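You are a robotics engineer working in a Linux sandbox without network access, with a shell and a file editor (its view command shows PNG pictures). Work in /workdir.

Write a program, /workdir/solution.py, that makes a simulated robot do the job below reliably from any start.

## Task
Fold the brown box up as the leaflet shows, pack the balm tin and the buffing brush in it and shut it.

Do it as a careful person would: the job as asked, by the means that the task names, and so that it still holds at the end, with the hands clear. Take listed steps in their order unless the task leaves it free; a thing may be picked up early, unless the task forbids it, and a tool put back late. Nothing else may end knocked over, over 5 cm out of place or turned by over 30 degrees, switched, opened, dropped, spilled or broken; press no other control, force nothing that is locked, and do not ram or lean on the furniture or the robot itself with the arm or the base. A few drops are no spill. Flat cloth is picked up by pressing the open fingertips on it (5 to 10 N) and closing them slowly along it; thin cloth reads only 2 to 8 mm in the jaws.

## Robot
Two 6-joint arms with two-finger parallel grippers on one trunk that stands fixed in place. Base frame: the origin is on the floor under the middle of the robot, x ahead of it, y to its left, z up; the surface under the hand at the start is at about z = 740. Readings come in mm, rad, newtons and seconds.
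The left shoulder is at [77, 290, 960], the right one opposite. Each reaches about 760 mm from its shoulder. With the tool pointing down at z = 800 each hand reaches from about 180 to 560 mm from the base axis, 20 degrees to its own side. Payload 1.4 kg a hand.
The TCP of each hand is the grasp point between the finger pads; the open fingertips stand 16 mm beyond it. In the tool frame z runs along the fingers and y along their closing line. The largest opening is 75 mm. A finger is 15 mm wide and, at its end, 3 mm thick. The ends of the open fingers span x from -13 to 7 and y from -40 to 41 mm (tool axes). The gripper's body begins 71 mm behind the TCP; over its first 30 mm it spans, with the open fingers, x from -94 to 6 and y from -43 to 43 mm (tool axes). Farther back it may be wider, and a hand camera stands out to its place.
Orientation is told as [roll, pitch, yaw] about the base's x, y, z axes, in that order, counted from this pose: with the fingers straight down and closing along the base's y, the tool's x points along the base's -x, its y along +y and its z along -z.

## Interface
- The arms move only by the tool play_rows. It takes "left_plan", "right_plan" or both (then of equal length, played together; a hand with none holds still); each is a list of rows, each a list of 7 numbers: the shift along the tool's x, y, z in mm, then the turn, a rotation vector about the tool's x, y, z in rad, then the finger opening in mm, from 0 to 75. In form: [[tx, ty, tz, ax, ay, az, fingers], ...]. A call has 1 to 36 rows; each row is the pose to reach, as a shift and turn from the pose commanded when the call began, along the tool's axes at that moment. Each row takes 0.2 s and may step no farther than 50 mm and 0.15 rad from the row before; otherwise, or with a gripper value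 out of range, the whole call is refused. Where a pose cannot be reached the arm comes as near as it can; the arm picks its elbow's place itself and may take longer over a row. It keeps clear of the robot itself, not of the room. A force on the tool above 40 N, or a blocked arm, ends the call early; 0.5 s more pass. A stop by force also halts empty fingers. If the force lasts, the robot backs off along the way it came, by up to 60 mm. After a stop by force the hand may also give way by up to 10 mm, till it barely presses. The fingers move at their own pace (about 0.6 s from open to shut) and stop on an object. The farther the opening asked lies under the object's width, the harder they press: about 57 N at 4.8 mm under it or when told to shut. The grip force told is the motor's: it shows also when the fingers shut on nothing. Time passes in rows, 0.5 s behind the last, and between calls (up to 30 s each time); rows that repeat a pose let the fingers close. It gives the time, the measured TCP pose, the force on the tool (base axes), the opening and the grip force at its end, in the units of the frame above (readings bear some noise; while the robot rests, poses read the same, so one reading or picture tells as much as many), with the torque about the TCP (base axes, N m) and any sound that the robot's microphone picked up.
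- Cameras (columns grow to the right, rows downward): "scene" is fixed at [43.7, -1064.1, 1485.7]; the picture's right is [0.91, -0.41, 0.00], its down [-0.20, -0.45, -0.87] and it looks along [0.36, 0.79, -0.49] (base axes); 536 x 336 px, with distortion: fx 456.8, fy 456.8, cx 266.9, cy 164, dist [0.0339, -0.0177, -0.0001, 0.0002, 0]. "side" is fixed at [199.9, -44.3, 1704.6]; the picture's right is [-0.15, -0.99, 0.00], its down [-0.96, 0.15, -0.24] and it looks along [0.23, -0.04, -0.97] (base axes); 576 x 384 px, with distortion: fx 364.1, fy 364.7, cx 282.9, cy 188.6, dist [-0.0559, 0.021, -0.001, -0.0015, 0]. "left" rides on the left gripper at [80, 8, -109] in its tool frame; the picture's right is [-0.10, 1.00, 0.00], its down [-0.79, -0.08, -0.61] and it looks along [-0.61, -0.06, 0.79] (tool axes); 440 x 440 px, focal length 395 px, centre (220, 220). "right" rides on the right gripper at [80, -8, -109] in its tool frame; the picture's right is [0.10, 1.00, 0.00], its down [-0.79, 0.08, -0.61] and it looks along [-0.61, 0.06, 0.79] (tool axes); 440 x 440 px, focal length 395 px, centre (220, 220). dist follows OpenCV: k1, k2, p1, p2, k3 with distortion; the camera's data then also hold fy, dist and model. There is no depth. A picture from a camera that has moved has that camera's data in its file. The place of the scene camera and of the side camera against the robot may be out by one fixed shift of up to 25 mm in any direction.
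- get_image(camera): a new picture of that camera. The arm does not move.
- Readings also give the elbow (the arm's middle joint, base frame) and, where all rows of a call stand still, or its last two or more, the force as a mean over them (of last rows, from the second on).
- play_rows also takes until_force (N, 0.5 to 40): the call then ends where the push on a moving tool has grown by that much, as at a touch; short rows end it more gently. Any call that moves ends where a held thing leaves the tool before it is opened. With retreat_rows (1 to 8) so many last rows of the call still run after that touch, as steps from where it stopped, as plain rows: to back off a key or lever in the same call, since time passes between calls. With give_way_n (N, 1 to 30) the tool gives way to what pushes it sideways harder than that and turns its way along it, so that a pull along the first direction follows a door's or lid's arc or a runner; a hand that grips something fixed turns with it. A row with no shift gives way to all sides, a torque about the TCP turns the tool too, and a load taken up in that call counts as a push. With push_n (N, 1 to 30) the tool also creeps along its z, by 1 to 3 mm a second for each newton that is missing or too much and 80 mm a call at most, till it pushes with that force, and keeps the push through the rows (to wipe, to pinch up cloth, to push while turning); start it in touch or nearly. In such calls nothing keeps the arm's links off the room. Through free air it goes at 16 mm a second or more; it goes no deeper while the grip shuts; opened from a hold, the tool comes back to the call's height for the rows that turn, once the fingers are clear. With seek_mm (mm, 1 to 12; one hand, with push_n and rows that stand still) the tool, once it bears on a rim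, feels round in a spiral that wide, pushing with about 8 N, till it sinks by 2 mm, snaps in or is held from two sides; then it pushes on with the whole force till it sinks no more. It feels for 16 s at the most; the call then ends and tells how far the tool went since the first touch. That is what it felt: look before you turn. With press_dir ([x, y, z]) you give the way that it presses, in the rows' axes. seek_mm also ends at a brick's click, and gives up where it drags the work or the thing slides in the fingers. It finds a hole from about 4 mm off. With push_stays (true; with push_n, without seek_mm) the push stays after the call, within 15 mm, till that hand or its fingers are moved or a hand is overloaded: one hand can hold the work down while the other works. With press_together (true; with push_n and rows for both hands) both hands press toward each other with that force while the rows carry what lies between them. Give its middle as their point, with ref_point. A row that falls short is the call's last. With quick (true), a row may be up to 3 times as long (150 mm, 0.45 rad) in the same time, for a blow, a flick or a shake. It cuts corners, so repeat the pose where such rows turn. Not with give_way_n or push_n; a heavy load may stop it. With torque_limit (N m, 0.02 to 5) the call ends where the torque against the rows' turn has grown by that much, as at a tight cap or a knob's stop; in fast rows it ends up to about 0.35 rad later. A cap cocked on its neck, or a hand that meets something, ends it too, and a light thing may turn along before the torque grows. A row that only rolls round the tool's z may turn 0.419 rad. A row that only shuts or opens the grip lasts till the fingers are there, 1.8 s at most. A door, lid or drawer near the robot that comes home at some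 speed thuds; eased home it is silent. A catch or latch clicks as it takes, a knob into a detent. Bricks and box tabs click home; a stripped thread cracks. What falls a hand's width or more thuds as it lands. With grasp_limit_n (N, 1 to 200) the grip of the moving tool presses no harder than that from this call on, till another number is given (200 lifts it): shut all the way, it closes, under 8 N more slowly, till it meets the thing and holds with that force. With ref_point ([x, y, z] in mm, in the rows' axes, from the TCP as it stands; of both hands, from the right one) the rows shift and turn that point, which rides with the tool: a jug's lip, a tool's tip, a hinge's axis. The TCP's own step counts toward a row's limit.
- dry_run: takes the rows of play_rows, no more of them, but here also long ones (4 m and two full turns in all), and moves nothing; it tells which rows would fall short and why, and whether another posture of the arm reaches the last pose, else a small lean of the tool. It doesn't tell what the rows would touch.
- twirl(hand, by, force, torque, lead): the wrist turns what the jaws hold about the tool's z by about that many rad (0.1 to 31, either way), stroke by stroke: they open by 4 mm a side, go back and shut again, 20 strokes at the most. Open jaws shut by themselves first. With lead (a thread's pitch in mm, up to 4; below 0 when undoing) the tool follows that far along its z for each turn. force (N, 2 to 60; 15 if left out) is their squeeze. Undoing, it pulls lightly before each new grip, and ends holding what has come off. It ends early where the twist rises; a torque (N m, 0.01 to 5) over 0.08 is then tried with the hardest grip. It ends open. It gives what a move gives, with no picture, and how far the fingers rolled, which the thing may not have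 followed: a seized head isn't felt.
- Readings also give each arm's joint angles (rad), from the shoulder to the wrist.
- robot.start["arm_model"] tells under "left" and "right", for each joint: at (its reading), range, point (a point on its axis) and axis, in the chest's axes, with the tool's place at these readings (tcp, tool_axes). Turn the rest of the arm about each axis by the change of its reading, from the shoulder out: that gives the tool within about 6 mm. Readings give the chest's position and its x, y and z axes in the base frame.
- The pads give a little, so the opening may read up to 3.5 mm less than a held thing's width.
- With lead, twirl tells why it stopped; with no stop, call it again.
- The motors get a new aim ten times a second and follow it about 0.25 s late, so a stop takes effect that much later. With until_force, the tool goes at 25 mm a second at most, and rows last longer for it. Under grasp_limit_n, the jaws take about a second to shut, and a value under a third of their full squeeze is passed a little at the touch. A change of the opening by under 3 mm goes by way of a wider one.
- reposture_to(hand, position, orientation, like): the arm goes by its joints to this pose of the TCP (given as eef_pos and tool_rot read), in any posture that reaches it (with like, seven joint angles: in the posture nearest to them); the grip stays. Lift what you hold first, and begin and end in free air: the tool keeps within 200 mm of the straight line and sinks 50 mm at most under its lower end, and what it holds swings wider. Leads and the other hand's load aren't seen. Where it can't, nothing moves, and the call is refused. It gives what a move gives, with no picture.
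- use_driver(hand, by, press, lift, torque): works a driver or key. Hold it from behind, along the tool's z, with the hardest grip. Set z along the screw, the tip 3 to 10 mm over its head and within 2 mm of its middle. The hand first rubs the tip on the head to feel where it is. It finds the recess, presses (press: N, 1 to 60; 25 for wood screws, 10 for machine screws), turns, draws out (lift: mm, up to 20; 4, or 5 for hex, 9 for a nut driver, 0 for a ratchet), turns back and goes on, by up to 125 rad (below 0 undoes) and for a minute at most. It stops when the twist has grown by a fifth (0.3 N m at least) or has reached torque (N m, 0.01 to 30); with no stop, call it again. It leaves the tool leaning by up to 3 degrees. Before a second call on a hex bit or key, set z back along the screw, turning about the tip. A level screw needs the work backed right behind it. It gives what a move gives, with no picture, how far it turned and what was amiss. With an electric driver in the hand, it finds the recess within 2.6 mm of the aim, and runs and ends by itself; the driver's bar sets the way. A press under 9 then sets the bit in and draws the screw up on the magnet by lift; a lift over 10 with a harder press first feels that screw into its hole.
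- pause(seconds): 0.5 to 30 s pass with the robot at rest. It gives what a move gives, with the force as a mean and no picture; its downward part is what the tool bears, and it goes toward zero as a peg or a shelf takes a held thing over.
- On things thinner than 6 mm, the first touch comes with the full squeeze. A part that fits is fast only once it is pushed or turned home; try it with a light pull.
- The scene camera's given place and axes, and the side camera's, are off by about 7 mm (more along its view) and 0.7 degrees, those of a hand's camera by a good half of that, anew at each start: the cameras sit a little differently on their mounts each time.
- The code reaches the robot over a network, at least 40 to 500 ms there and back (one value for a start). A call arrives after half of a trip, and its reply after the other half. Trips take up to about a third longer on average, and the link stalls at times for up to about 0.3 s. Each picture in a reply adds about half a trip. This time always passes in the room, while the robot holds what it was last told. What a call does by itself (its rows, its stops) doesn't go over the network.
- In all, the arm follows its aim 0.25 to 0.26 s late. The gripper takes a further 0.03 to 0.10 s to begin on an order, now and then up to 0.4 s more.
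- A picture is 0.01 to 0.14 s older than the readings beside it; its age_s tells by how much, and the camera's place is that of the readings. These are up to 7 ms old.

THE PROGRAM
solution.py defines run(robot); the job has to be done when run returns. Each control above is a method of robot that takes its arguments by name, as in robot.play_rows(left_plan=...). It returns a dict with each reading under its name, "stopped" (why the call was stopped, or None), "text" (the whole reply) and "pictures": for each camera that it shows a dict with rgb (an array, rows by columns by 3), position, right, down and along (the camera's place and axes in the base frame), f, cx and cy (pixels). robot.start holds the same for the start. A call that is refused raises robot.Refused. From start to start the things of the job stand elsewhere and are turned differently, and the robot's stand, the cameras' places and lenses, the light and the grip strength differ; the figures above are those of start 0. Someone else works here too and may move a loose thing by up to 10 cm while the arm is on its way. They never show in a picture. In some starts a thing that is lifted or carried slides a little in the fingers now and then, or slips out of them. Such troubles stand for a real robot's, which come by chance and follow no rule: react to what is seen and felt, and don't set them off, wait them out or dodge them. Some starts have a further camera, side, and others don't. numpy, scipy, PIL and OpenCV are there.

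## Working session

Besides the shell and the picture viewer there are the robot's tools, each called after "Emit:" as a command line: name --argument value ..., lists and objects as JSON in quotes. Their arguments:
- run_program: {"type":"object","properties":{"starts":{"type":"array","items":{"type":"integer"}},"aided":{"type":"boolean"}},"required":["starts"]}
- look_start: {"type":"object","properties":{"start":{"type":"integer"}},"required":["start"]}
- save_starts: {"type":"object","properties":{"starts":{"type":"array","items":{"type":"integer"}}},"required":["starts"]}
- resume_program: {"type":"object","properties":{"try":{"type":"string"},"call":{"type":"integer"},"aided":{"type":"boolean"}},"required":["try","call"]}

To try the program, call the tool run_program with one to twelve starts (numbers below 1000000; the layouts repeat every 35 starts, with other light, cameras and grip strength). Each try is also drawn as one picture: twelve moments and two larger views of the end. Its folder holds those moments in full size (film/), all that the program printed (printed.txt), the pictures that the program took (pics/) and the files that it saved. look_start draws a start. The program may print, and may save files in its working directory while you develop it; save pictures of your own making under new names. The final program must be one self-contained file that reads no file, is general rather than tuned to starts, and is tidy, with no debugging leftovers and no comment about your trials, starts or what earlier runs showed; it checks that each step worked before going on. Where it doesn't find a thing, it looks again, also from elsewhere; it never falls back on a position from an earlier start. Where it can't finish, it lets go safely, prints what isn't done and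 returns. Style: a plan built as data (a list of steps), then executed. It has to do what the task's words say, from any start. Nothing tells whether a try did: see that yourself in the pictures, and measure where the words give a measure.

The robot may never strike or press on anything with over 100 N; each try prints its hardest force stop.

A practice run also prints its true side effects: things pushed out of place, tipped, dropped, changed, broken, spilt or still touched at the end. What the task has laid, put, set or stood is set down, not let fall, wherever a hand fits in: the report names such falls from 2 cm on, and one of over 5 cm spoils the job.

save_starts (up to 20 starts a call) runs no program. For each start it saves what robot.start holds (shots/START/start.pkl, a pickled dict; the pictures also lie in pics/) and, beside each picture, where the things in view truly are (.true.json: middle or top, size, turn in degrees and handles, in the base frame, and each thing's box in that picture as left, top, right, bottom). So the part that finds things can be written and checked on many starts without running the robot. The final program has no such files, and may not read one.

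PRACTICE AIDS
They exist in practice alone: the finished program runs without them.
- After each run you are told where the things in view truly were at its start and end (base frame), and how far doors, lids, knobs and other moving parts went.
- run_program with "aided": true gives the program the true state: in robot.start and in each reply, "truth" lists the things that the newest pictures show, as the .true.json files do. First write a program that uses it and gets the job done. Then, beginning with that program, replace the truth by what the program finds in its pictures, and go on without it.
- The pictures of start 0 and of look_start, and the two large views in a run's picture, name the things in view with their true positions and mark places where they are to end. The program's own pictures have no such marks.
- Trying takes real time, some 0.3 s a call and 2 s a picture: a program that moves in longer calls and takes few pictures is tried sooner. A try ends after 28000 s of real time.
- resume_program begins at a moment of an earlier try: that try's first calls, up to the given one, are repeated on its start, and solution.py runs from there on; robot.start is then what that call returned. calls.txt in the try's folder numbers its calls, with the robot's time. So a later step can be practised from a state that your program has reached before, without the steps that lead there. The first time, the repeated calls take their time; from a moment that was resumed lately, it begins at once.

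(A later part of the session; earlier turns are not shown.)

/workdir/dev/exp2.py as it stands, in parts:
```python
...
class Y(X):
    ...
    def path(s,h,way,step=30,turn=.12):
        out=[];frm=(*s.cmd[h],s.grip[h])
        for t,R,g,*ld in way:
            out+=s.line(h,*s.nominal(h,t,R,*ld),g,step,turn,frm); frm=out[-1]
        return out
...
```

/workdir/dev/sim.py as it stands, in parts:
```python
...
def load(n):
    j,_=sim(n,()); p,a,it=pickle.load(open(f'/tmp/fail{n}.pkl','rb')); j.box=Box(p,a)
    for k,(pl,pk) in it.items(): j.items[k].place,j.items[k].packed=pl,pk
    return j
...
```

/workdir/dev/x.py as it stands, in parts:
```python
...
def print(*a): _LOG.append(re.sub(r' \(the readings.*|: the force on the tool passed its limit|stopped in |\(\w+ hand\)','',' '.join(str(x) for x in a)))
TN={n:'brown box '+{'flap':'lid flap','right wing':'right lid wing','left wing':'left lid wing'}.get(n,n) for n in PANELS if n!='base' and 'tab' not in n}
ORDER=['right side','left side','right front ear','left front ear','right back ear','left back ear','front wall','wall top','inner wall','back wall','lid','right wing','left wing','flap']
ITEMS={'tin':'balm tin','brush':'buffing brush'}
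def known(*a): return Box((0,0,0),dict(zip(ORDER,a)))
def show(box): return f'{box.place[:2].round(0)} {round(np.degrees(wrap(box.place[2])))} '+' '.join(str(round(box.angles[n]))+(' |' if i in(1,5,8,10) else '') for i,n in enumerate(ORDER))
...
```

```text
truly, at the start (base frame, mm): brown box middle [412.0, -324.0, 741.0], turned -2.0 degrees; balm tin middle [268.0, -36.0, 752.0], turned -130.0 degrees; brown box inside top [412.0, -322.0, 743.0], turned -2.0 degrees; buffing brush middle [490.0, 17.0, 754.0], turned -149.0 degrees; brown box left side middle [299.0, -320.0, 741.0], turned to 0.0 degrees (shut 90.0, open 0.0); brown box left front ear middle [296.0, -416.0, 741.0], turned to -0.0 degrees (shut 90.0, open 0.0); brown box left back ear middle [302.0, -228.0, 741.0], turned to 0.0 degrees (shut 90.0, open 0.0); brown box front wall middle [409.0, -417.0, 741.0], turned to -0.0 degrees (shut 90.0, open 0.0); brown box back wall middle [415.0, -231.0, 741.0], turned to -0.0 degrees (shut 90.0, open 0.0); brown box wall top middle [408.0, -442.0, 741.0], turned to -0.0 degrees (shut 90.0, open 0.0); brown box inner wall middle [407.0, -467.0, 741.0], turned to 0.0 degrees (shut 90.0, open 0.0); brown box left lid wing middle [315.0, -137.0, 741.0], turned to 0.0 degrees (shut 90.0, open 0.0); brown box lid middle [418.0, -143.0, 741.0], turned to 0.0 degrees (shut 90.0, open 0.0); brown box right side middle [525.0, -328.0, 741.0], turned to 0.0 degrees (shut 90.0, open 0.0); brown box right front ear middle [521.0, -423.0, 741.0], turned to -0.0 degrees (shut 90.0, open 0.0); brown box right back ear middle [528.0, -236.0, 741.0], turned to 0.0 degrees (shut 90.0, open 0.0)
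truly, at the end (base frame, mm): brown box middle [369.0, -28.0, 741.0], turned -175.0 degrees; balm tin middle [407.0, -13.0, 755.0], turned -96.0 degrees; brown box inside top [370.0, -30.0, 743.0], turned -175.0 degrees; buffing brush middle [325.0, -40.0, 757.0], turned -86.0 degrees; buckle tab middle [280.0, -766.0, 755.0], turned -90.0 degrees; strap rest middle [280.0, -768.0, 746.0], turned -90.0 degrees
truly, parts that move: brown box left side turns from 90 (shut) to 0 (open) degrees: 0 at the start, 0 to 146.7 on the way, 89.7 at the end; brown box left front ear turns from 90 (shut) to 0 (open) degrees: -0 at the start, -24.7 to 146.2 on the way, 89.5 at the end; brown box left back ear turns from 90 (shut) to 0 (open) degrees: 0 at the start, -25.1 to 158.1 on the way, 89.3 at the end; brown box front wall turns from 90 (shut) to 0 (open) degrees: -0 at the start, -1.2 to 92 on the way, 89.3 at the end; brown box back wall turns from 90 (shut) to 0 (open) degrees: -0 at the start, -1.3 to 90.7 on the way, 87.2 at the end; brown box wall top turns from 90 (shut) to 0 (open) degrees: -0 at the start, -0 to 91.1 on the way, 89 at the end; brown box inner wall turns from 90 (shut) to 0 (open) degrees: 0 at the start, 0 to 109.5 on the way, 90 at the end; brown box left lid wing turns from 90 (shut) to 0 (open) degrees: 0 at the start, 0 to 152.2 on the way, 89.4 at the end
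While about to fold the right side: the tin has moved.
Done: the sides are folded up.
Done: the ears are folded in.
Done: the front wall is rolled over.
Done: the lid's wings are folded up.
Done: the lid's flap is folded up.
Done: the tin and the brush are packed.
Done: the lid is shut.

start 247: the program ran to its end; ended at 1409 s after 650 calls; force stops 0; side effects: none; picture: runs/098_start247/film.png
truly, at the start (base frame, mm): brown box middle [524.0, -291.0, 741.0], turned 158.0 degrees; balm tin middle [473.0, -17.0, 752.0], turned -130.0 degrees; brown box inside top [523.0, -293.0, 743.0], turned 158.0 degrees; buffing brush middle [595.0, -9.0, 754.0], turned -140.0 degrees; brown box right back ear middle [385.0, -336.0, 741.0], turned to 0.0 degrees (shut 90.0, open 0.0); brown box right lid wing middle [360.0, -424.0, 741.0], turned to 0.0 degrees (shut 90.0, open 0.0); brown box right side middle [418.0, -249.0, 741.0], turned to 0.0 degrees (shut 90.0, open 0.0); brown box back wall middle [489.0, -378.0, 741.0], turned to -0.0 degrees (shut 90.0, open 0.0); brown box lid middle [457.0, -460.0, 741.0], turned to 0.0 degrees (shut 90.0, open 0.0); brown box lid flap middle [426.0, -537.0, 741.0], turned to 0.0 degrees (shut 90.0, open 0.0); brown box right front ear middle [454.0, -161.0, 741.0], turned to -0.0 degrees (shut 90.0, open 0.0); brown box front wall middle [558.0, -204.0, 741.0], turned to -0.0 degrees (shut 90.0, open 0.0); brown box left back ear middle [595.0, -419.0, 741.0], turned to 0.0 degrees (shut 90.0, open 0.0); brown box left lid wing middle [552.0, -500.0, 741.0], turned to 0.0 degrees (shut 90.0, open 0.0); brown box wall top middle [567.0, -181.0, 741.0], turned to -0.0 degrees (shut 90.0, open 0.0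); brown box left side middle [629.0, -333.0, 741.0], turned to 0.0 degrees (shut 90.0, open 0.0)
truly, at the end (base frame, mm): brown box middle [383.0, -164.0, 741.0], turned -10.0 degrees; balm tin middle [421.0, -179.0, 755.0], turned -20.0 degrees; brown box inside top [383.0, -162.0, 743.0], turned -10.0 degrees; buffing brush middle [342.0, -154.0, 757.0], turned -101.0 degrees; buckle tab middle [380.0, -766.0, 755.0], turned -90.0 degrees; strap rest middle [380.0, -768.0, 746.0], turned -90.0 degrees
truly, parts that move: brown box right back ear turns from 90 (shut) to 0 (open) degrees: 0 at the start, -24.8 to 151.1 on the way, 89.3 at the end; brown box right lid wing turns from 90 (shut) to 0 (open) degrees: 0 at the start, 0 to 152.8 on the way, 89.7 at the end; brown box right side turns from 90 (shut) to 0 (open) degrees: 0 at the start, 0 to 146.6 on the way, 89.7 at the end; brown box back wall turns from 90 (shut) to 0 (open) degrees: -0 at the start, -1.1 to 90.7 on the way, 87.3 at the end; brown box lid turns from 90 (shut) to 0 (open) degrees: 0 at the start, -1.5 to 95.7 on the way, 95.6 at the end; brown box lid flap turns from 90 (shut) to 0 (open) degrees: 0 at the start, 0 to 111.5 on the way, 84 at the end; brown box right front ear turns from 90 (shut) to 0 (open) degrees: -0 at the start, -24.3 to 145.4 on the way, 89.5 at the end; brown box front wall turns from 90 (shut) to 0 (open) degrees: -0 at the start, -1.8 to 92 on the way, 89.4 at the end
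Done: the sides are folded up.
Done: the ears are folded in.
Done: the front wall is rolled over.
Done: the lid's wings are folded up.
Done: the lid's flap is folded up.
Done: the tin and the brush are packed.
Done: the lid is shut.

start 249: the program ran to its end; ended at 1608 s after 734 calls; force stops 3, the hardest at 40 N; side effects: none; picture: runs/098_start249/film.png
truly, at the start (base frame, mm): brown box middle [402.0, -195.0, 741.0], turned 145.0 degrees; balm tin middle [452.0, 48.0, 752.0], turned -75.0 degrees; brown box inside top [401.0, -197.0, 743.0], turned 145.0 degrees; buffing brush middle [592.0, -42.0, 754.0], turned 151.0 degrees; brown box back wall middle [348.0, -272.0, 741.0], turned to -0.0 degrees (shut 90.0, open 0.0); brown box right back ear middle [256.0, -206.0, 741.0], turned to 0.0 degrees (shut 90.0, open 0.0); brown box right side middle [309.0, -130.0, 741.0], turned to 0.0 degrees (shut 90.0, open 0.0); brown box lid middle [298.0, -344.0, 741.0], turned to -0.0 degrees (shut 90.0, open 0.0); brown box right lid wing middle [212.0, -287.0, 741.0], turned to 0.0 degrees (shut 90.0, open 0.0); brown box left back ear middle [441.0, -336.0, 741.0], turned to 0.0 degrees (shut 90.0, open 0.0); brown box front wall middle [455.0, -119.0, 741.0], turned to -0.0 degrees (shut 90.0, open 0.0); brown box left side middle [494.0, -260.0, 741.0], turned to 0.0 degrees (shut 90.0, open 0.0); brown box right front ear middle [364.0, -52.0, 741.0], turned to -0.0 degrees (shut 90.0, open 0.0); brown box left lid wing middle [381.0, -405.0, 741.0], turned to 0.0 degrees (shut 90.0, open 0.0); brown box wall top middle [470.0, -99.0, 741.0], turned to -0.0 degrees (shut 90.0, open 0.0); brown box lid flap middle [250.0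, -412.0, 741.0], turned to 0.0 degrees (shut 90.0, open 0.0)
truly, at the end (base frame, mm): brown box middle [373.0, 55.0, 741.0], turned 176.0 degrees; balm tin middle [335.0, 51.0, 755.0], turned -138.0 degrees; brown box inside top [373.0, 54.0, 743.0], turned 176.0 degrees; buffing brush middle [404.0, 51.0, 757.0], turned 101.0 degrees
truly, parts that move: brown box back wall turns from 90 (shut) to 0 (open) degrees: -0 at the start, -0.9 to 90.7 on the way, 87.2 at the end; brown box right back ear turns from 90 (shut) to 0 (open) degrees: 0 at the start, -25.6 to 158.4 on the way, 89.3 at the end; brown box right side turns from 90 (shut) to 0 (open) degrees: 0 at the start, 0 to 146.9 on the way, 89.7 at the end; brown box lid turns from 90 (shut) to 0 (open) degrees: -0 at the start, -0.4 to 95.7 on the way, 95.6 at the end; brown box right lid wing turns from 90 (shut) to 0 (open) degrees: 0 at the start, 0 to 150.3 on the way, 88.6 at the end; brown box left back ear turns from 90 (shut) to 0 (open) degrees: 0 at the start, -27.8 to 131.2 on the way, 89.3 at the end; brown box front wall turns from 90 (shut) to 0 (open) degrees: -0 at the start, -0.5 to 92.1 on the way, 89.5 at the end; brown box left side turns from 90 (shut) to 0 (open) degrees: 0 at the start, 0 to 147.7 on the way, 89.7 at the end
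Done: the sides are folded up.
Done: the ears are folded in.
Done: the front wall is rolled over.
While about to lift the left wing off the table: the right arm stopped (stopped in row 1 (right hand): the force on the tool passed its limit at 40 N (the readings are from after the stop); the commanded pose is now the measured one).
While about to lift the left wing off the table: the right arm stopped (stopped in row 1 (right hand): the force on the tool passed its limit at 40 N (the readings are from after the stop); the commanded pose is now the measured one).
While about to lift the left wing off the table: the right arm stopped (stopped in row 18 (right hand): the force on the tool passed its limit at 40 N (the readings are from after the stop); the commanded pose is now the measured one).
Done: the lid's wings are folded up.
Done: the lid's flap is folded up.
Done: the tin and the brush are packed.
Done: the lid is shut.

start 250: the program ran to its end; ended at 1687 s after 690 calls; force stops 0; side effects: none; picture: runs/098_start250/film.png
truly, at the start (base frame, mm): brown box middle [420.0, -127.0, 741.0], turned -150.0 degrees; balm tin middle [437.0, 128.0, 752.0], turned 175.0 degrees; brown box inside top [421.0, -129.0, 743.0], turned -150.0 degrees; buffing brush middle [557.0, 97.0, 754.0], turned -133.0 degrees; brown box right back ear middle [370.0, -264.0, 741.0], turned to 0.0 degrees (shut 90.0, open 0.0); brown box right side middle [323.0, -185.0, 741.0], turned to 0.0 degrees (shut 90.0, open 0.0); brown box back wall middle [468.0, -208.0, 741.0], turned to -0.0 degrees (shut 90.0, open 0.0); brown box right lid wing middle [425.0, -338.0, 741.0], turned to 0.0 degrees (shut 90.0, open 0.0); brown box lid middle [512.0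, -283.0, 741.0], turned to 0.0 degrees (shut 90.0, open 0.0); brown box right front ear middle [275.0, -102.0, 741.0], turned to -0.0 degrees (shut 90.0, open 0.0); brown box front wall middle [373.0, -47.0, 741.0], turned to -0.0 degrees (shut 90.0, open 0.0); brown box lid flap middle [555.0, -355.0, 741.0], turned to 0.0 degrees (shut 90.0, open 0.0); brown box left back ear middle [565.0, -150.0, 741.0], turned to 0.0 degrees (shut 90.0, open 0.0); brown box left lid wing middle [603.0, -233.0, 741.0], turned to 0.0 degrees (shut 90.0, open 0.0); brown box wall top middle [360.0, -25.0, 741.0], turned to -0.0 degrees (shut 90.0, open 0.0); brown box left side middle [518.0, -70.0, 741.0], turned to 0.0 degrees (shut 90.0, open 0.0)
truly, at the end (base frame, mm): brown box middle [357.0, 65.0, 741.0], turned -175.0 degrees; balm tin middle [318.0, 82.0, 755.0], turned 135.0 degrees; brown box inside top [357.0, 63.0, 743.0], turned -175.0 degrees; buffing brush middle [367.0, 28.0, 757.0], turned -174.0 degrees; buckle tab middle [330.0, -666.0, 755.0], turned -90.0 degrees; strap rest middle [330.0, -668.0, 746.0], turned -90.0 degrees
truly, parts that move: brown box right back ear turns from 90 (shut) to 0 (open) degrees: 0 at the start, -26.2 to 158.9 on the way, 89.3 at the end; brown box right side turns from 90 (shut) to 0 (open) degrees: 0 at the start, 0 to 147.1 on the way, 89.7 at the end; brown box back wall turns from 90 (shut) to 0 (open) degrees: -0 at the start, -2.5 to 90.8 on the way, 87.3 at the end; brown box right lid wing turns from 90 (shut) to 0 (open) degrees: 0 at the start, 0 to 153.6 on the way, 90.4 at the end; brown box lid turns from 90 (shut) to 0 (open) degrees: 0 at the start, -1.4 to 95.7 on the way, 95.6 at the end; brown box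 right front ear turns from 90 (shut) to 0 (open) degrees: -0 at the start, -25.7 to 144.6 on the way, 89.5 at the end; brown box front wall turns from 90 (shut) to 0 (open) degrees: -0 at the start, -0.3 to 91.2 on the way, 89.3 at the end; brown box lid flap turns from 90 (shut) to 0 (open) degrees: 0 at the start, 0 to 114.2 on the way, 84 at the end
While about to fold the right side: the fingers missed the right side.
Done: the sides are folded up.
Done: the ears are folded in.
While about to roll the front wall over: the hands would be in each other's way.
Done: the front wall is rolled over.
Done: the lid's wings are folded up.
Done: the lid's flap is folded up.
Done: the tin and the brush are packed.
Done: the lid is shut.

start 251: the program ran to its end; ended at 1681 s after 740 calls; force stops 0; side effects: none; picture: runs/098_start251/film.png
truly, at the start (base frame, mm): brown box middle [479.0, -288.0, 741.0], turned -173.0 degrees; balm tin middle [361.0, -30.0, 752.0], turned 99.0 degrees; brown box inside top [479.0, -290.0, 743.0], turned -173.0 degrees; buffing brush middle [479.0, -36.0, 754.0], turned 34.0 degrees; brown box right side middle [367.0, -302.0, 741.0], turned to 0.0 degrees (shut 90.0, open 0.0); brown box right front ear middle [355.0, -207.0, 741.0], turned to -0.0 degrees (shut 90.0, open 0.0); brown box right back ear middle [378.0, -394.0, 741.0], turned to 0.0 degrees (shut 90.0, open 0.0); brown box front wall middle [467.0, -196.0, 741.0], turned to -0.0 degrees (shut 90.0, open 0.0); brown box wall top middle [464.0, -171.0, 741.0], turned to -0.0 degrees (shut 90.0, open 0.0); brown box inner wall middle [461.0, -147.0, 741.0], turned to 0.0 degrees (shut 90.0, open 0.0); brown box back wall middle [490.0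, -381.0, 741.0], turned to -0.0 degrees (shut 90.0, open 0.0); brown box right lid wing middle [399.0, -483.0, 741.0], turned to 0.0 degrees (shut 90.0, open 0.0); brown box lid middle [501.0, -468.0, 741.0], turned to 0.0 degrees (shut 90.0, open 0.0); brown box left side middle [591.0, -274.0, 741.0], turned to 0.0 degrees (shut 90.0, open 0.0); brown box left front ear middle [579.0, -180.0, 741.0], turned to -0.0 degrees (shut 90.0, open 0.0); brown box left back ear middle [602.0, -366.0, 741.0], turned to 0.0 degrees (shut 90.0, open 0.0)
truly, at the end (base frame, mm): brown box middle [383.0, -162.0, 741.0], turned -12.0 degrees; balm tin middle [343.0, -177.0, 755.0], turned 131.0 degrees; brown box inside top [383.0, -160.0, 743.0], turned -12.0 degrees; buffing brush middle [428.0, -158.0, 757.0], turned 78.0 degrees
truly, parts that move: brown box right side turns from 90 (shut) to 0 (open) degrees: 0 at the start, 0 to 147.1 on the way, 89.7 at the end; brown box right front ear turns from 90 (shut) to 0 (open) degrees: -0 at the start, -26 to 145.2 on the way, 89.5 at the end; brown box right back ear turns from 90 (shut) to 0 (open) degrees: 0 at the start, -26.5 to 138.6 on the way, 89.3 at the end; brown box front wall turns from 90 (shut) to 0 (open) degrees: -0 at the start, -0.5 to 91.5 on the way, 89.3 at the end; brown box wall top turns from 90 (shut) to 0 (open) degrees: -0 at the start, -0 to 90.7 on the way, 85.3 at the end; brown box inner wall turns from 90 (shut) to 0 (open) degrees: 0 at the start, 0 to 111.4 on the way, 93.7 at the end; brown box back wall turns from 90 (shut) to 0 (open) degrees: -0 at the start, -1.9 to 90.7 on the way, 87.2 at the end; brown box right lid wing turns from 90 (shut) to 0 (open) degrees: 0 at the start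, 0 to 149.7 on the way, 88.3 at the end
Done: the sides are folded up.
Done: the ears are folded in.
Done: the front wall is rolled over.
Done: the lid's wings are folded up.
Done: the lid's flap is folded up.
While about to pack the brush: the fingers missed the brush.
Done: the tin and the brush are packed.
Done: the lid is shut.

start 252: the program ran to its end; ended at 1457 s after 674 calls; force stops 0; side effects: none; picture: runs/098_start252/film.png
truly, at the start (base frame, mm): brown box middle [473.0, -292.0, 741.0], turned 154.0 degrees; balm tin middle [518.0, 70.0, 752.0], turned 100.0 degrees; brown box inside top [472.0, -293.0, 743.0], turned 154.0 degrees; buffing brush middle [557.0, -80.0, 754.0], turned 136.0 degrees; brown box lid flap middle [357.0, -530.0, 741.0], turned to 0.0 degrees (shut 90.0, open 0.0); buckle tab middle [380.0, -716.0, 755.0], turned -90.0 degrees; strap rest middle [380.0, -718.0, 746.0], turned -90.0 degrees; brown box right lid wing middle [300.0, -412.0, 741.0], turned to 0.0 degrees (shut 90.0, open 0.0); brown box lid middle [394.0, -455.0, 741.0], turned to 0.0 degrees (shut 90.0, open 0.0); brown box left lid wing middle [485.0, -502.0, 741.0], turned to 0.0 degrees (shut 90.0, open 0.0); brown box right back ear middle [331.0, -326.0, 741.0], turned to 0.0 degrees (shut 90.0, open 0.0); brown box back wall middle [432.0, -376.0, 741.0], turned to -0.0 degrees (shut 90.0, open 0.0); washer rest middle [432.0, -885.0, 746.0], turned -90.0 degrees; brown box left back ear middle [534.0, -424.0, 741.0], turned to 0.0 degrees (shut 90.0, open 0.0); brown box right side middle [371.0, -242.0, 741.0], turned to 0.0 degrees (shut 90.0, open 0.0); backing strap middle [515.0, -880.0, 756.0], turned -90.0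 degrees
truly, at the end (base frame, mm): brown box middle [384.0, -166.0, 741.0], turned -9.0 degrees; balm tin middle [348.0, -148.0, 755.0], turned -179.0 degrees; brown box inside top [384.0, -165.0, 743.0], turned -9.0 degrees; buffing brush middle [427.0, -174.0, 761.0], turned 80.0 degrees; buckle tab middle [380.0, -716.0, 755.0], turned -90.0 degrees; strap rest middle [380.0, -718.0, 746.0], turned -90.0 degrees
truly, parts that move: brown box lid flap turns from 90 (shut) to 0 (open) degrees: 0 at the start, 0 to 116.3 on the way, 84.8 at the end; brown box right lid wing turns from 90 (shut) to 0 (open) degrees: 0 at the start, 0 to 153.1 on the way, 90.2 at the end; brown box lid turns from 90 (shut) to 0 (open) degrees: 0 at the start, -0.8 to 94.9 on the way, 94.8 at the end; brown box left lid wing turns from 90 (shut) to 0 (open) degrees: 0 at the start, 0 to 152.7 on the way, 89.9 at the end; brown box right back ear turns from 90 (shut) to 0 (open) degrees: 0 at the start, -26.4 to 149.8 on the way, 89.3 at the end; brown box back wall turns from 90 (shut) to 0 (open) degrees: -0 at the start, -2.3 to 90.7 on the way, 87.2 at the end; brown box left back ear turns from 90 (shut) to 0 (open) degrees: 0 at the start, -27.8 to 158.6 on the way, 89.3 at the end; brown box right side turns from 90 (shut) to 0 (open) degrees: 0 at the start, 0 to 147.1 on the way, 89.7 at the end
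Done: the sides are folded up.
Done: the ears are folded in.
Done: the front wall is rolled over.
Done: the lid's wings are folded up.
Done: the lid's flap is folded up.
While about to pack the brush: the left arm stopped (stopped in row 2 (left hand): the held thing left the tool; the commanded pose is now the measured one).
Done: the tin and the brush are packed.
Done: the lid is shut.

start 253: the program ran to its end; ended at 1538 s after 700 calls; force stops 2, the hardest at 42 N; side effects: none; picture: runs/098_start253/film.png
truly, at the start (base frame, mm): brown box middle [398.0, -85.0, 741.0], turned 145.0 degrees; balm tin middle [328.0, 111.0, 752.0], turned -15.0 degrees; brown box inside top [397.0, -86.0, 743.0], turned 145.0 degrees; buffing brush middle [579.0, 92.0, 754.0], turned 16.0 degrees; brown box back wall middle [345.0, -161.0, 741.0], turned to -0.0 degrees (shut 90.0, open 0.0); brown box right back ear middle [252.0, -97.0, 741.0], turned to 0.0 degrees (shut 90.0, open 0.0); brown box lid middle [295.0, -234.0, 741.0], turned to -0.0 degrees (shut 90.0, open 0.0); brown box right lid wing middle [208.0, -177.0, 741.0], turned to 0.0 degrees (shut 90.0, open 0.0); brown box right front ear middle [359.0, 58.0, 741.0], turned to -0.0 degrees (shut 90.0, open 0.0); brown box right side middle [305.0, -20.0, 741.0], turned to 0.0 degrees (shut 90.0, open 0.0); brown box lid flap middle [247.0, -302.0, 741.0], turned to 0.0 degrees (shut 90.0, open 0.0); brown box left back ear middle [438.0, -225.0, 741.0], turned to 0.0 degrees (shut 90.0, open 0.0); brown box left lid wing middle [378.0, -295.0, 741.0], turned to 0.0 degrees (shut 90.0, open 0.0); brown box left side middle [491.0, -149.0, 741.0], turned to 0.0 degrees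 (shut 90.0, open 0.0); brown box front wall middle [451.0, -8.0, 741.0], turned to -0.0 degrees (shut 90.0, open 0.0); brown box inner wall middle [479.0, 32.0, 741.0], turned to 0.0 degrees (shut 90.0, open 0.0)
truly, at the end (base frame, mm): brown box middle [375.0, 48.0, 741.0], turned 177.0 degrees; balm tin middle [408.0, 67.0, 755.0], turned 87.0 degrees; brown box inside top [375.0, 47.0, 743.0], turned 177.0 degrees; buffing brush middle [331.0, 44.0, 757.0], turned -94.0 degrees
truly, parts that move: brown box back wall turns from 90 (shut) to 0 (open) degrees: -0 at the start, -1.3 to 90.7 on the way, 87.3 at the end; brown box right back ear turns from 90 (shut) to 0 (open) degrees: 0 at the start, -25.9 to 151.6 on the way, 89.3 at the end; brown box lid turns from 90 (shut) to 0 (open) degrees: -0 at the start, -0.6 to 95.6 on the way, 95.6 at the end; brown box right lid wing turns from 90 (shut) to 0 (open) degrees: 0 at the start, 0 to 154.4 on the way, 91.3 at the end; brown box right front ear turns from 90 (shut) to 0 (open) degrees: -0 at the start, -25.4 to 142.6 on the way, 89.5 at the end; brown box right side turns from 90 (shut) to 0 (open) degrees: 0 at the start, 0 to 147 on the way, 89.7 at the end; brown box lid flap turns from 90 (shut) to 0 (open) degrees: 0 at the start, 0 to 112.6 on the way, 83.9 at the end; brown box left back ear turns from 90 (shut) to 0 (open) degrees: 0 at the start, -27.8 to 158.9 on the way, 89.3 at the end
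While about to lift the right side off the table: an item has moved.
Done: the sides are folded up.
Done: the ears are folded in.
While about to roll the front wall over: the left arm stopped (stopped in row 3 (left hand): the force on the tool passed its limit at 41 N (the readings are from after the stop); the commanded pose is now the measured one).
Done: the front wall is rolled over.
While about to fold the left wing: the right arm stopped (stopped in row 14 (right hand): the force on the tool passed its limit at 42 N (the readings are from after the stop); the commanded pose is now the measured one).
Done: the lid's wings are folded up.
Done: the lid's flap is folded up.
Done: the tin and the brush are packed.
Done: the lid is shut.

start 254: the program ran to its end; ended at 1855 s after 853 calls; force stops 1, the hardest at 43 N; side effects: none; picture: runs/098_start254/film.png
truly, at the start (base frame, mm): brown box middle [475.0, -56.0, 741.0], turned 161.0 degrees; balm tin middle [467.0, 187.0, 752.0], turned -96.0 degrees; brown box inside top [475.0, -58.0, 743.0], turned 161.0 degrees; buffing brush middle [631.0, 160.0, 754.0], turned -67.0 degrees; buckle tab middle [430.0, -616.0, 755.0], turned -90.0 degrees; strap rest middle [430.0, -618.0, 746.0], turned -90.0 degrees; brown box right front ear middle [399.0, 71.0, 741.0], turned to -0.0 degrees (shut 90.0, open 0.0); brown box lid flap middle [389.0, -306.0, 741.0], turned to 0.0 degrees (shut 90.0, open 0.0); brown box inner wall middle [522.0, 79.0, 741.0], turned to 0.0 degrees (shut 90.0, open 0.0); brown box right side middle [368.0, -19.0, 741.0], turned to 0.0 degrees (shut 90.0, open 0.0); brown box wall top middle [514.0, 56.0, 741.0], turned to -0.0 degrees (shut 90.0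, open 0.0); brown box front wall middle [506.0, 32.0, 741.0], turned to -0.0 degrees (shut 90.0, open 0.0); brown box lid middle [416.0, -227.0, 741.0], turned to -0.0 degrees (shut 90.0, open 0.0); brown box left lid wing middle [513.0, -264.0, 741.0], turned to 0.0 degrees (shut 90.0, open 0.0); washer rest middle [482.0, -785.0, 746.0], turned -90.0 degrees; brown box right lid wing middle [318.0, -196.0, 741.0], turned to 0.0 degrees (shut 90.0, open 0.0)
truly, at the end (base frame, mm): brown box middle [447.0, 118.0, 741.0], turned -177.0 degrees; balm tin middle [406.0, 143.0, 755.0], turned -8.0 degrees; brown box inside top [447.0, 117.0, 743.0], turned -177.0 degrees; buffing brush middle [489.0, 110.0, 757.0], turned -89.0 degrees; buckle tab middle [430.0, -616.0, 755.0], turned -90.0 degrees
truly, parts that move: brown box right front ear turns from 90 (shut) to 0 (open) degrees: -0 at the start, -16.6 to 146.5 on the way, 89.5 at the end; brown box lid flap turns from 90 (shut) to 0 (open) degrees: 0 at the start, 0 to 126.7 on the way, 83.9 at the end; brown box inner wall turns from 90 (shut) to 0 (open) degrees: 0 at the start, 0 to 110 on the way, 93.5 at the end; brown box right side turns from 90 (shut) to 0 (open) degrees: 0 at the start, 0 to 143.7 on the way, 89.7 at the end; brown box wall top turns from 90 (shut) to 0 (open) degrees: -0 at the start, -0 to 98.2 on the way, 85.6 at the end; brown box front wall turns from 90 (shut) to 0 (open) degrees: -0 at the start, -0.1 to 90.9 on the way, 89.3 at the end; brown box lid turns from 90 (shut) to 0 (open) degrees: -0 at the start, -1.1 to 95.7 on the way, 95.6 at the end; brown box left lid wing turns from 90 (shut) to 0 (open) degrees: 0 at the start, 0 to 151.7 on the way, 89.3 at the end
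While about to lift the right side off the table: an item has moved.
While about to lift the right side off the table: an item has moved.
Done: the sides are folded up.
While about to fold the right front ear: an item has moved.
While about to fold the right front ear: an item has moved.
Done: the ears are folded in.
While about to lift the inner wall off the table: an item has moved.
While about to roll the front wall over: the inner wall did not go down.
While about to roll the front wall over: the right arm stopped (stopped in row 3 (right hand): the force on the tool passed its limit at 43 N (the readings are from after the stop); the commanded pose is now the measured one).
While about to roll the front wall over: an item has moved.
Done: the front wall is rolled over.
Done: the lid's wings are folded up.
While about to raise the lid and the back wall: an item has moved.
While about to raise the lid and the back wall: an item has moved.
Done: the lid's flap is folded up.
Done: the tin and the brush are packed.
Done: the lid is shut.

start 256: the program ran to its end; ended at 1438 s after 660 calls; force stops 1, the hardest at 44 N; side effects: none; picture: runs/098_start256/film.png
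truly, at the start (base frame, mm): brown box middle [466.0, -161.0, 741.0], turned 176.0 degrees; balm tin middle [588.0, 85.0, 752.0], turned 172.0 degrees; brown box inside top [466.0, -163.0, 743.0], turned 176.0 degrees; buffing brush middle [467.0, 132.0, 754.0], turned -129.0 degrees; brown box right back ear middle [347.0, -245.0, 741.0], turned to 0.0 degrees (shut 90.0, open 0.0); brown box right side middle [353.0, -153.0, 741.0], turned to 0.0 degrees (shut 90.0, open 0.0); brown box right lid wing middle [350.0, -337.0, 741.0], turned to 0.0 degrees (shut 90.0, open 0.0); brown box right front ear middle [361.0, -58.0, 741.0], turned to -0.0 degrees (shut 90.0, open 0.0); brown box back wall middle [459.0, -254.0, 741.0], turned to -0.0 degrees (shut 90.0, open 0.0); brown box lid middle [453.0, -342.0, 741.0], turned to 0.0 degrees (shut 90.0, open 0.0); brown box front wall middle [473.0, -68.0, 741.0], turned to -0.0 degrees (shut 90.0, open 0.0); brown box wall top middle [475.0, -43.0, 741.0], turned to -0.0 degrees (shut 90.0, open 0.0); brown box inner wall middle [477.0, -19.0, 741.0], turned to 0.0 degrees (shut 90.0, open 0.0); brown box lid flap middle [447.0, -425.0, 741.0], turned to 0.0 degrees (shut 90.0, open 0.0); brown box left back ear middle [572.0, -262.0, 741.0], turned to 0.0 degrees (shut 90.0, open 0.0); brown box left side middle [579.0, -169.0, 741.0], turned to 0.0 degrees (shut 90.0, open 0.0)
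truly, at the end (base frame, mm): brown box middle [370.0, 47.0, 741.0], turned -180.0 degrees; balm tin middle [407.0, 65.0, 755.0], turned 144.0 degrees; brown box inside top [370.0, 45.0, 743.0], turned -180.0 degrees; buffing brush middle [329.0, 42.0, 757.0], turned -88.0 degrees; buckle tab middle [330.0, -666.0, 755.0], turned -90.0 degrees; strap rest middle [330.0, -668.0, 746.0], turned -90.0 degrees
truly, parts that move: brown box right back ear turns from 90 (shut) to 0 (open) degrees: 0 at the start, -23.1 to 148.3 on the way, 89.3 at the end; brown box right side turns from 90 (shut) to 0 (open) degrees: 0 at the start, 0 to 146.1 on the way, 89.7 at the end; brown box right lid wing turns from 90 (shut) to 0 (open) degrees: 0 at the start, 0 to 151.2 on the way, 89.2 at the end; brown box right front ear turns from 90 (shut) to 0 (open) degrees: -0 at the start, -22.7 to 146.3 on the way, 89.5 at the end; brown box back wall turns from 90 (shut) to 0 (open) degrees: -0 at the start, -4.8 to 90.7 on the way, 87.2 at the end; brown box lid turns from 90 (shut) to 0 (open) degrees: 0 at the start, -1.3 to 95.7 on the way, 95.6 at the end; brown box front wall turns from 90 (shut) to 0 (open) degrees: -0 at the start, -2.1 to 93 on the way, 89.4 at the end; brown box wall top turns from 90 (shut) to 0 (open) degrees: -0 at the start, -0 to 81.8 on the way, 79.7 at the end
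Done: the sides are folded up.
Done: the ears are folded in.
While about to roll the front wall over: the right arm stopped (stopped in row 3 (right hand): the force on the tool passed its limit at 44 N (the readings are from after the stop); the commanded pose is now the measured one).
Done: the front wall is rolled over.
Done: the lid's wings are folded up.
Done: the lid's flap is folded up.
Done: the tin and the brush are packed.
Done: the lid is shut.
```

```bash
cd /workdir; cp -r src old/src_098; cp solution.py old/solution_098.py; python3 - <<'E'
from PIL import Image, ImageDraw
ss=[197,232,245,246,247,249,250,251,252,253,254,256]
W,H=426,266
im=Image.new('RGB',(W*4,H*3))
for i,s in enumerate(ss):
    f=Image.open(f'runs/098_start{s}/film.png').crop((0,600,640,1000)).resize((W,H))
    ImageDraw.Draw(f).text((4,4),str(s),fill='white'); im.paste(f,(i%4*W,i//4*H))
im.save('/tmp/ends098.png')
E
sed -n 1,75p src/c_box.py; grep -n "def on_front_wall" -A10 src/e_moves.py; grep -n "def roll_over_ways" -A26 src/e_moves.py; grep -n "DOUBLE_WALL\s*=\|DOUBLE_WALL," src/*.py
```

```text
# ---------------------------------------------------------------- the box

CARD, BOX_HEIGHT = 3., 46.
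DOUBLE_WALL = -68.      # the middle of the front wall, once it is rolled over
LOCKED = 78.            # degrees: only its tabs keep the front wall this upright


class Panel:
    """A panel of the flat blank. In the box's axes x runs across and y towards the lid."""

    def __init__(self, parent, hinge, outward, outline):
        self.parent = parent
        self.hinge = vec(*hinge, CARD / 2)
        self.outward = vec(*outward, 0)
        self.along = np.cross(self.outward, UP)
        self.outline = np.c_[outline, np.full(len(outline), CARD / 2)]
        x, y = self.outline[:, :2].T
        if x @ np.roll(y, -1) < y @ np.roll(x, -1):
            self.outline = self.outline[::-1]
        self.length = ((self.outline - self.hinge) @ self.outward).max()

    def turned(self, angle):
        c, s = cos_sin(angle)
        out = self.outward
        return np.outer(self.along, self.along) + np.outer(c * out + s * UP, out) + np.outer(c * UP - s * out, UP)


def symmetric(*half):
    return list(half) + [(-x, y) for x, y in half[::-1]]


def blank_panels():
    panels = {
        'base': Panel(None, (0, 0), (0, 1), symmetric((91.5, -71.5), (91.5, 71.5))),
        'front wall': Panel('base', (0, -71.5), (0, -1), symmetric((92.5, -71.5), (93.3, -114.5))),
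        'wall top': Panel('front wall', (0, -114.5), (0, -1), symmetric((88.6, -114.5), (88.8, -121.3))),
        'inner wall': Panel('wall top', (0, -121.3), (0, -1), symmetric((88.8, -121.3), (86.1, -162.8))),
        'back wall': Panel('base', (0, 71.5), (0, 1), symmetric((91.8, 71.5), (91.9, 114.6))),
        'lid': Panel('back wall', (0, 114.6), (0, 1), symmetric((87, 114.6), (87, 247.5))),
        'flap': Panel('lid', (0, 247.5), (0, 1), symmetric((83.3, 247.5), (70.9, 284.1)))}
    for name, s in (('right', 1), ('left', -1)):
        def mirrored(*outline):
            return [(s * x, y) for x, y in outline]
        side = name + ' side'
        panels[side] = Panel('base', (91.5 * s, 0), (s, 0), mirrored((91.5, -68), (135, -68), (135, 68), (91.5, 68)))
        panels[name + ' front ear'] = Panel(side, (114 * s, -68), (0, -1), mirrored(
            (94.8, -68), (94.8, -124.5), (122.8, -124.5), (133, -103.9), (132.8, -68)))
        panels[name + ' back ear'] = Panel(side, (114 * s, 68), (0, 1), mirrored(
            (94.8, 68), (94.8, 119.5), (123.1, 119.5), (133.1, 99), (132.9, 68)))
        panels[name + ' wing'] = Panel('lid', (87 * s, 194), (s, 0), mirrored(
            (87, 120.1), (99.7, 125.5), (111.1, 138.6), (122.6, 159.7), (122.6, 229), (87, 242.5)))
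        panels[name + ' tab'] = Panel('inner wall', (50 * s, -162.8), (0, -1), mirrored(
            (33, -162.8), (34, -165.8), (66, -165.8), (67, -162.8)))
    return panels


PANELS = blank_panels()
CREASES = [name for name in PANELS if name != 'base' and 'tab' not in name]
SIDES, WINGS = ('right side', 'left side'), ('right wing', 'left wing')
FRONT_EARS = 'right front ear', 'left front ear'
OUTER_CREASES = [name for name in CREASES if 'ear' not in name]


def inside(outline, points, slack=0.):
    """Which points lie within a convex outline that runs anticlockwise."""
    a = outline[:, :2]
    d = unit(np.roll(a, -1, 0) - a)
    w = points[..., None, :2] - a
    return (d[:, 0] * w[..., 1] - d[:, 1] * w[..., 0] > -slack).all(-1)


def panel_points(panel, spacing):
    """Points spread over a panel and along its rim."""
    low, high = panel.outline.min(0), panel.outline.max(0)
    spread = grid(np.arange(low[0], high[0], spacing), np.arange(low[1], high[1], spacing), [CARD / 2]).reshape(-1, 3)
202:def on_front_wall(tilt, flip, along, pitch=0., gap=75.):
203-    """Both fingers stand on top of the double wall; the hand leans away from the lid by tilt."""
204-    axes = about(0, np.radians(tilt)) @ about(1, np.radians(pitch)) @ tool_axes(-UP, flip * EX)
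205-    return Way(vec(along, -67 + tilt / 16, BOX_HEIGHT + 1 - lowest_corner(axes, gap)), axes, gap)
206-
207-
208-def lid_raising_ways(box, axes, along):
209-    """The leading finger lifts the lid and stands the back wall up. The other then takes over behind the wall."""
210-    back_now, lid_now = box.bend('back wall'), box.bend('lid')
211-    fingers = [outside_of(box, 'lid', along, reach, 14) for reach in (158, 112)]
212-    for finger in fingers:
168:def roll_over_ways(box, pitch, flip, along):
169-    """The leading finger scoops the inner wall up, unless it stands. The other then stands the front wall up from
170-    outside, and stays against it while the leading one carries the inner wall over and down to the floor."""
171-    front, bend = min(box.bend('front wall'), 85), min(box.bend('inner wall'), 120)
172-    if front < 30:
173-        ways = [fork(vec(along, y, 2), across_box(pitch, flip, 45), 0., -1) for y in (-174, -153)]
174-        shapes = [(12, 18, None), (32, 30, None), (54, 38, 38), (72, 44, 30), (85, 52, 12), (85, 75, 1), (85, 95, 0)]
175-    else:
176-        ways, level = [], 168 - front
177-        shapes = [(front, part, 18) for part in np.linspace(min(bend, level) - 28, level, 6)]
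178-        shapes += [(part, 168 - part, 0) for part in np.linspace(front, 85, 4)] + [(85, 100, 0)]
179-    for front, bend, behind in shapes + [(85, 120, 0), (85, 138, 0)]:
180-        top = min(.6 * bend, 85)
181-        shape = box.bent({'front wall': front, 'wall top': top, 'inner wall': bend - top})
182-        finger = outside_of(shape, 'inner wall', along, 26)
183-        tilt = min(45, np.interp(front + bend, (140, 160, 180, 203, 223), (45, 40, 28, 16, 8)) + (85 - front) * .8)
184-        c, s = cos_sin(front)
185-        within = (finger - PANELS['front wall'].hinge) @ vec(0, s, c) + CARD
186-        gap = 0. if behind is None else min(within / cos_sin(tilt + front - 90)[0] + behind, 70.)
187-        ways.append(fork(finger, across_box(pitch, flip, tilt), gap, -1, -UP * np.interp(bend, (60, 110), (0, 4))))
188-    return ways + [fork(vec(along, y, z), across_box(pitch, flip), gap, -1, -push * UP)
189-                   for y, z, gap, push in ((-48, 16, 27., 3), (-49, 11, 26., 3), (-61, 11, 14., 2))]
190-
191-
192-def blended(ways):
193-    """More waypoints between these, so that the opening changes in step with the rest; by 3 mm at the least."""
194-    fine = ways[:1]
src/c_box.py:4:DOUBLE_WALL = -68.      # the middle of the front wall, once it is rolled over
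```

View /tmp/ends098.png

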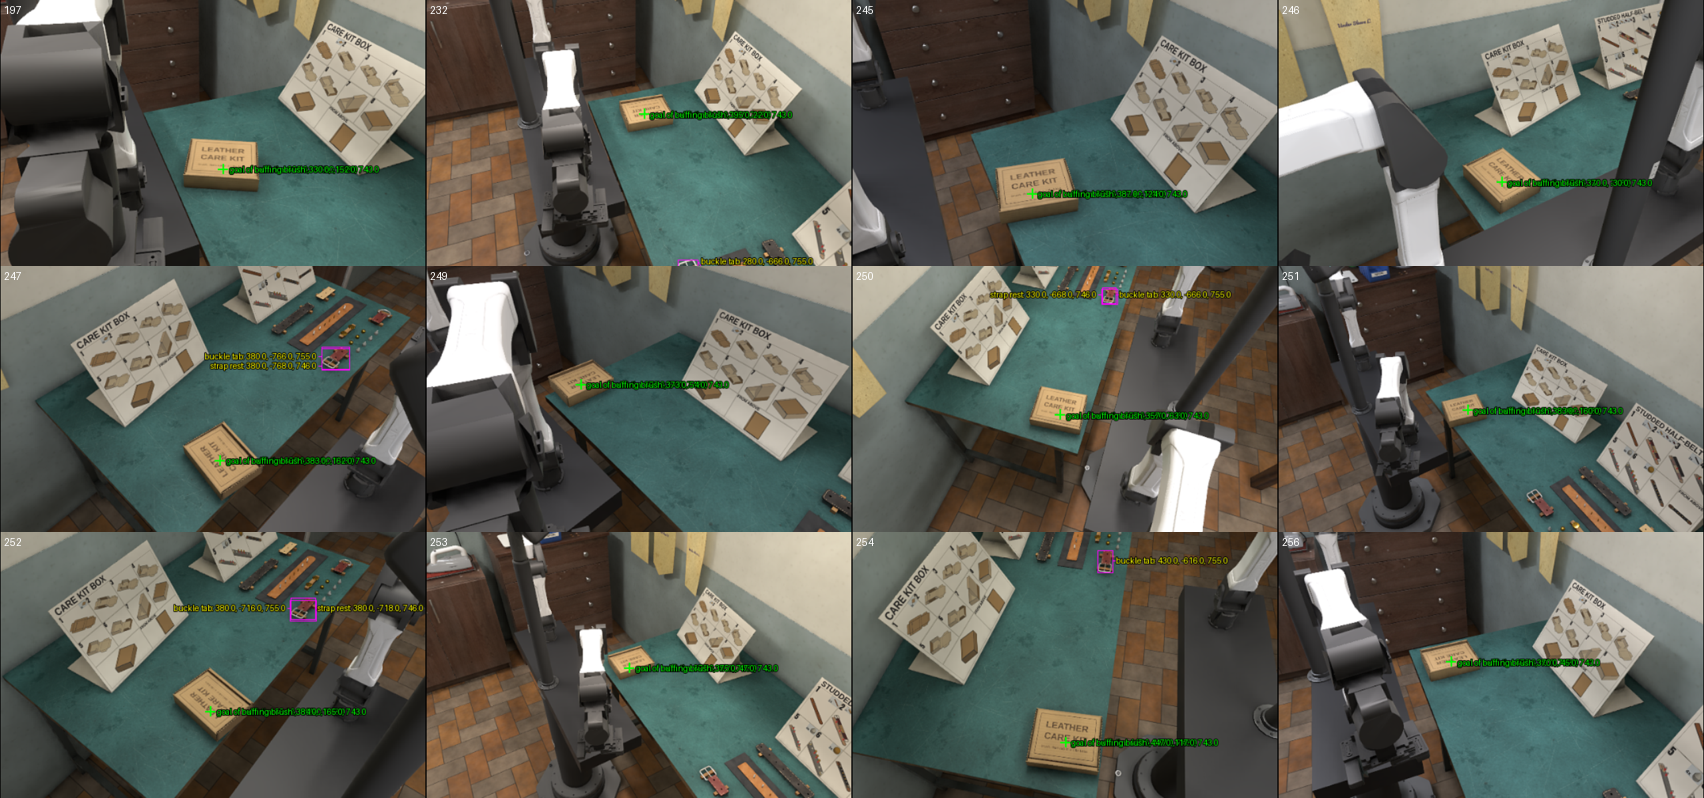

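```bash
cd /workdir; for s in 245 256; do python3 - $s <<'E'
import glob,json,numpy as np,os,sys
r='runs/098_start'+sys.argv[1]
calls=[l.split() for l in open(r+'/calls.txt')]
imgs=[c for c in calls if c[3]=='get_image']
fs=[f for f in sorted(glob.glob(r+'/pics/*.json'),key=lambda f:int(os.path.basename(f).split('_')[0])) if '/000_' not in f]
print(len(imgs),len(fs))
prev=0
for c,f in zip(imgs,fs):
    n=os.path.basename(f)[:-5]
    if 'scene' in n or not 600<float(c[1])<1250: 
        prev=int(c[0]); continue
    d=json.load(open(f)); 
    print(f"{c[0]}@{c[1]} {n} z{int(d['position'][2])} (+{int(c[0])-prev-1})",end=' | '); prev=int(c[0])
print()
E
done; cat src/k_run.py; ls runs/098_start245/film
```

```text
166 166
244@609.1 275_right z1011 (+8) | 251@629.5 282_right z939 (+5) | 266@674.1 298_right z983 (+13) | 269@678.8 301_right z907 (+1) | 282@710.5 314_right z1003 (+11) | 285@714.1 317_right z904 (+1) | 301@752.3 333_right z973 (+14) | 304@763.7 337_right z943 (+1) | 314@781.5 347_right z1005 (+8) | 322@803.0 355_right z863 (+6) | 341@847.0 375_right z998 (+17) | 344@865.5 378_right z942 (+1) | 354@880.6 388_right z988 (+8) | 362@903.3 396_right z913 (+6) | 393@965.0 428_right z1020 (+29) | 396@969.5 431_right z864 (+1) | 410@1004.1 445_right z984 (+12) | 413@1008.5 448_right z864 (+1) | 426@1040.1 461_right z999 (+11) | 429@1047.7 464_right z819 (+1) | 441@1080.3 476_right z1070 (+10) | 444@1088.8 479_right z945 (+1) | 454@1105.9 489_right z1050 (+8) | 457@1112.6 492_right z898 (+1) | 470@1147.2 505_right z1001 (+11) | 473@1161.5 508_right z894 (+1) | 483@1181.4 518_right z991 (+8) | 486@1187.5 521_right z879 (+1) | 498@1219.2 533_right z1052 (+10) | 501@1228.0 536_right z891 (+1) | 511@1247.3 546_right z1023 (+8) | 
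162 162
269@604.1 300_right z943 (+7) | 284@642.0 316_right z987 (+13) | 287@645.7 319_right z898 (+1) | 301@676.9 333_right z1002 (+12) | 304@689.5 336_right z945 (+1) | 314@703.7 346_right z1003 (+8) | 322@724.0 354_right z862 (+6) | 340@762.6 373_right z1007 (+16) | 347@783.3 380_right z918 (+5) | 381@842.6 415_right z977 (+32) | 384@846.6 418_right z863 (+1) | 396@875.5 430_right z1019 (+10) | 399@878.9 433_right z862 (+1) | 411@906.4 445_right z1001 (+10) | 414@911.8 448_right z810 (+1) | 426@940.7 460_right z1022 (+10) | 429@948.8 463_right z943 (+1) | 439@963.3 473_right z1040 (+8) | 442@966.6 476_right z901 (+1) | 454@992.8 488_right z999 (+10) | 457@1005.5 491_right z944 (+1) | 467@1020.2 501_right z1024 (+8) | 470@1025.8 504_right z825 (+1) | 482@1056.0 516_right z1008 (+10) | 485@1066.1 519_right z943 (+1) | 495@1080.3 529_right z1006 (+8) | 498@1084.2 532_right z913 (+1) | 511@1113.7 545_right z988 (+11) | 514@1124.0 548_right z953 (+1) | 524@1138.1 558_right z1015 (+8) | 527@1143.6 561_right z800 (+1) | 539@1170.6 573_right z995 (+10) | 547@1187.5 581_right z916 (+6) | 562@1226.2 596_right z1087 (+13) | 566@1237.6 600_left z866 (+2) | 575@1248.9 609_left z857 (+8) | 


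def run(robot):
    job, stages = Job(robot), list(PLAN)
    try:
        job.survey()
        while stages:
            job.complete(stages[0][1])
            print(f'Done: {stages.pop(0)[0]}.')
    except Trouble as trouble:
        print(f'Giving up, as {trouble}. Not done: {"; ".join(title for title, _ in stages)}.')
    job.withdraw()
00_0s.png
01_183s.png
02_477s.png
03_764s.png
04_970s.png
05_1089s.png
06_1188s.png
07_1293s.png
08_1429s.png
09_1507s.png
10_1571s.png
11_1687s.png
```

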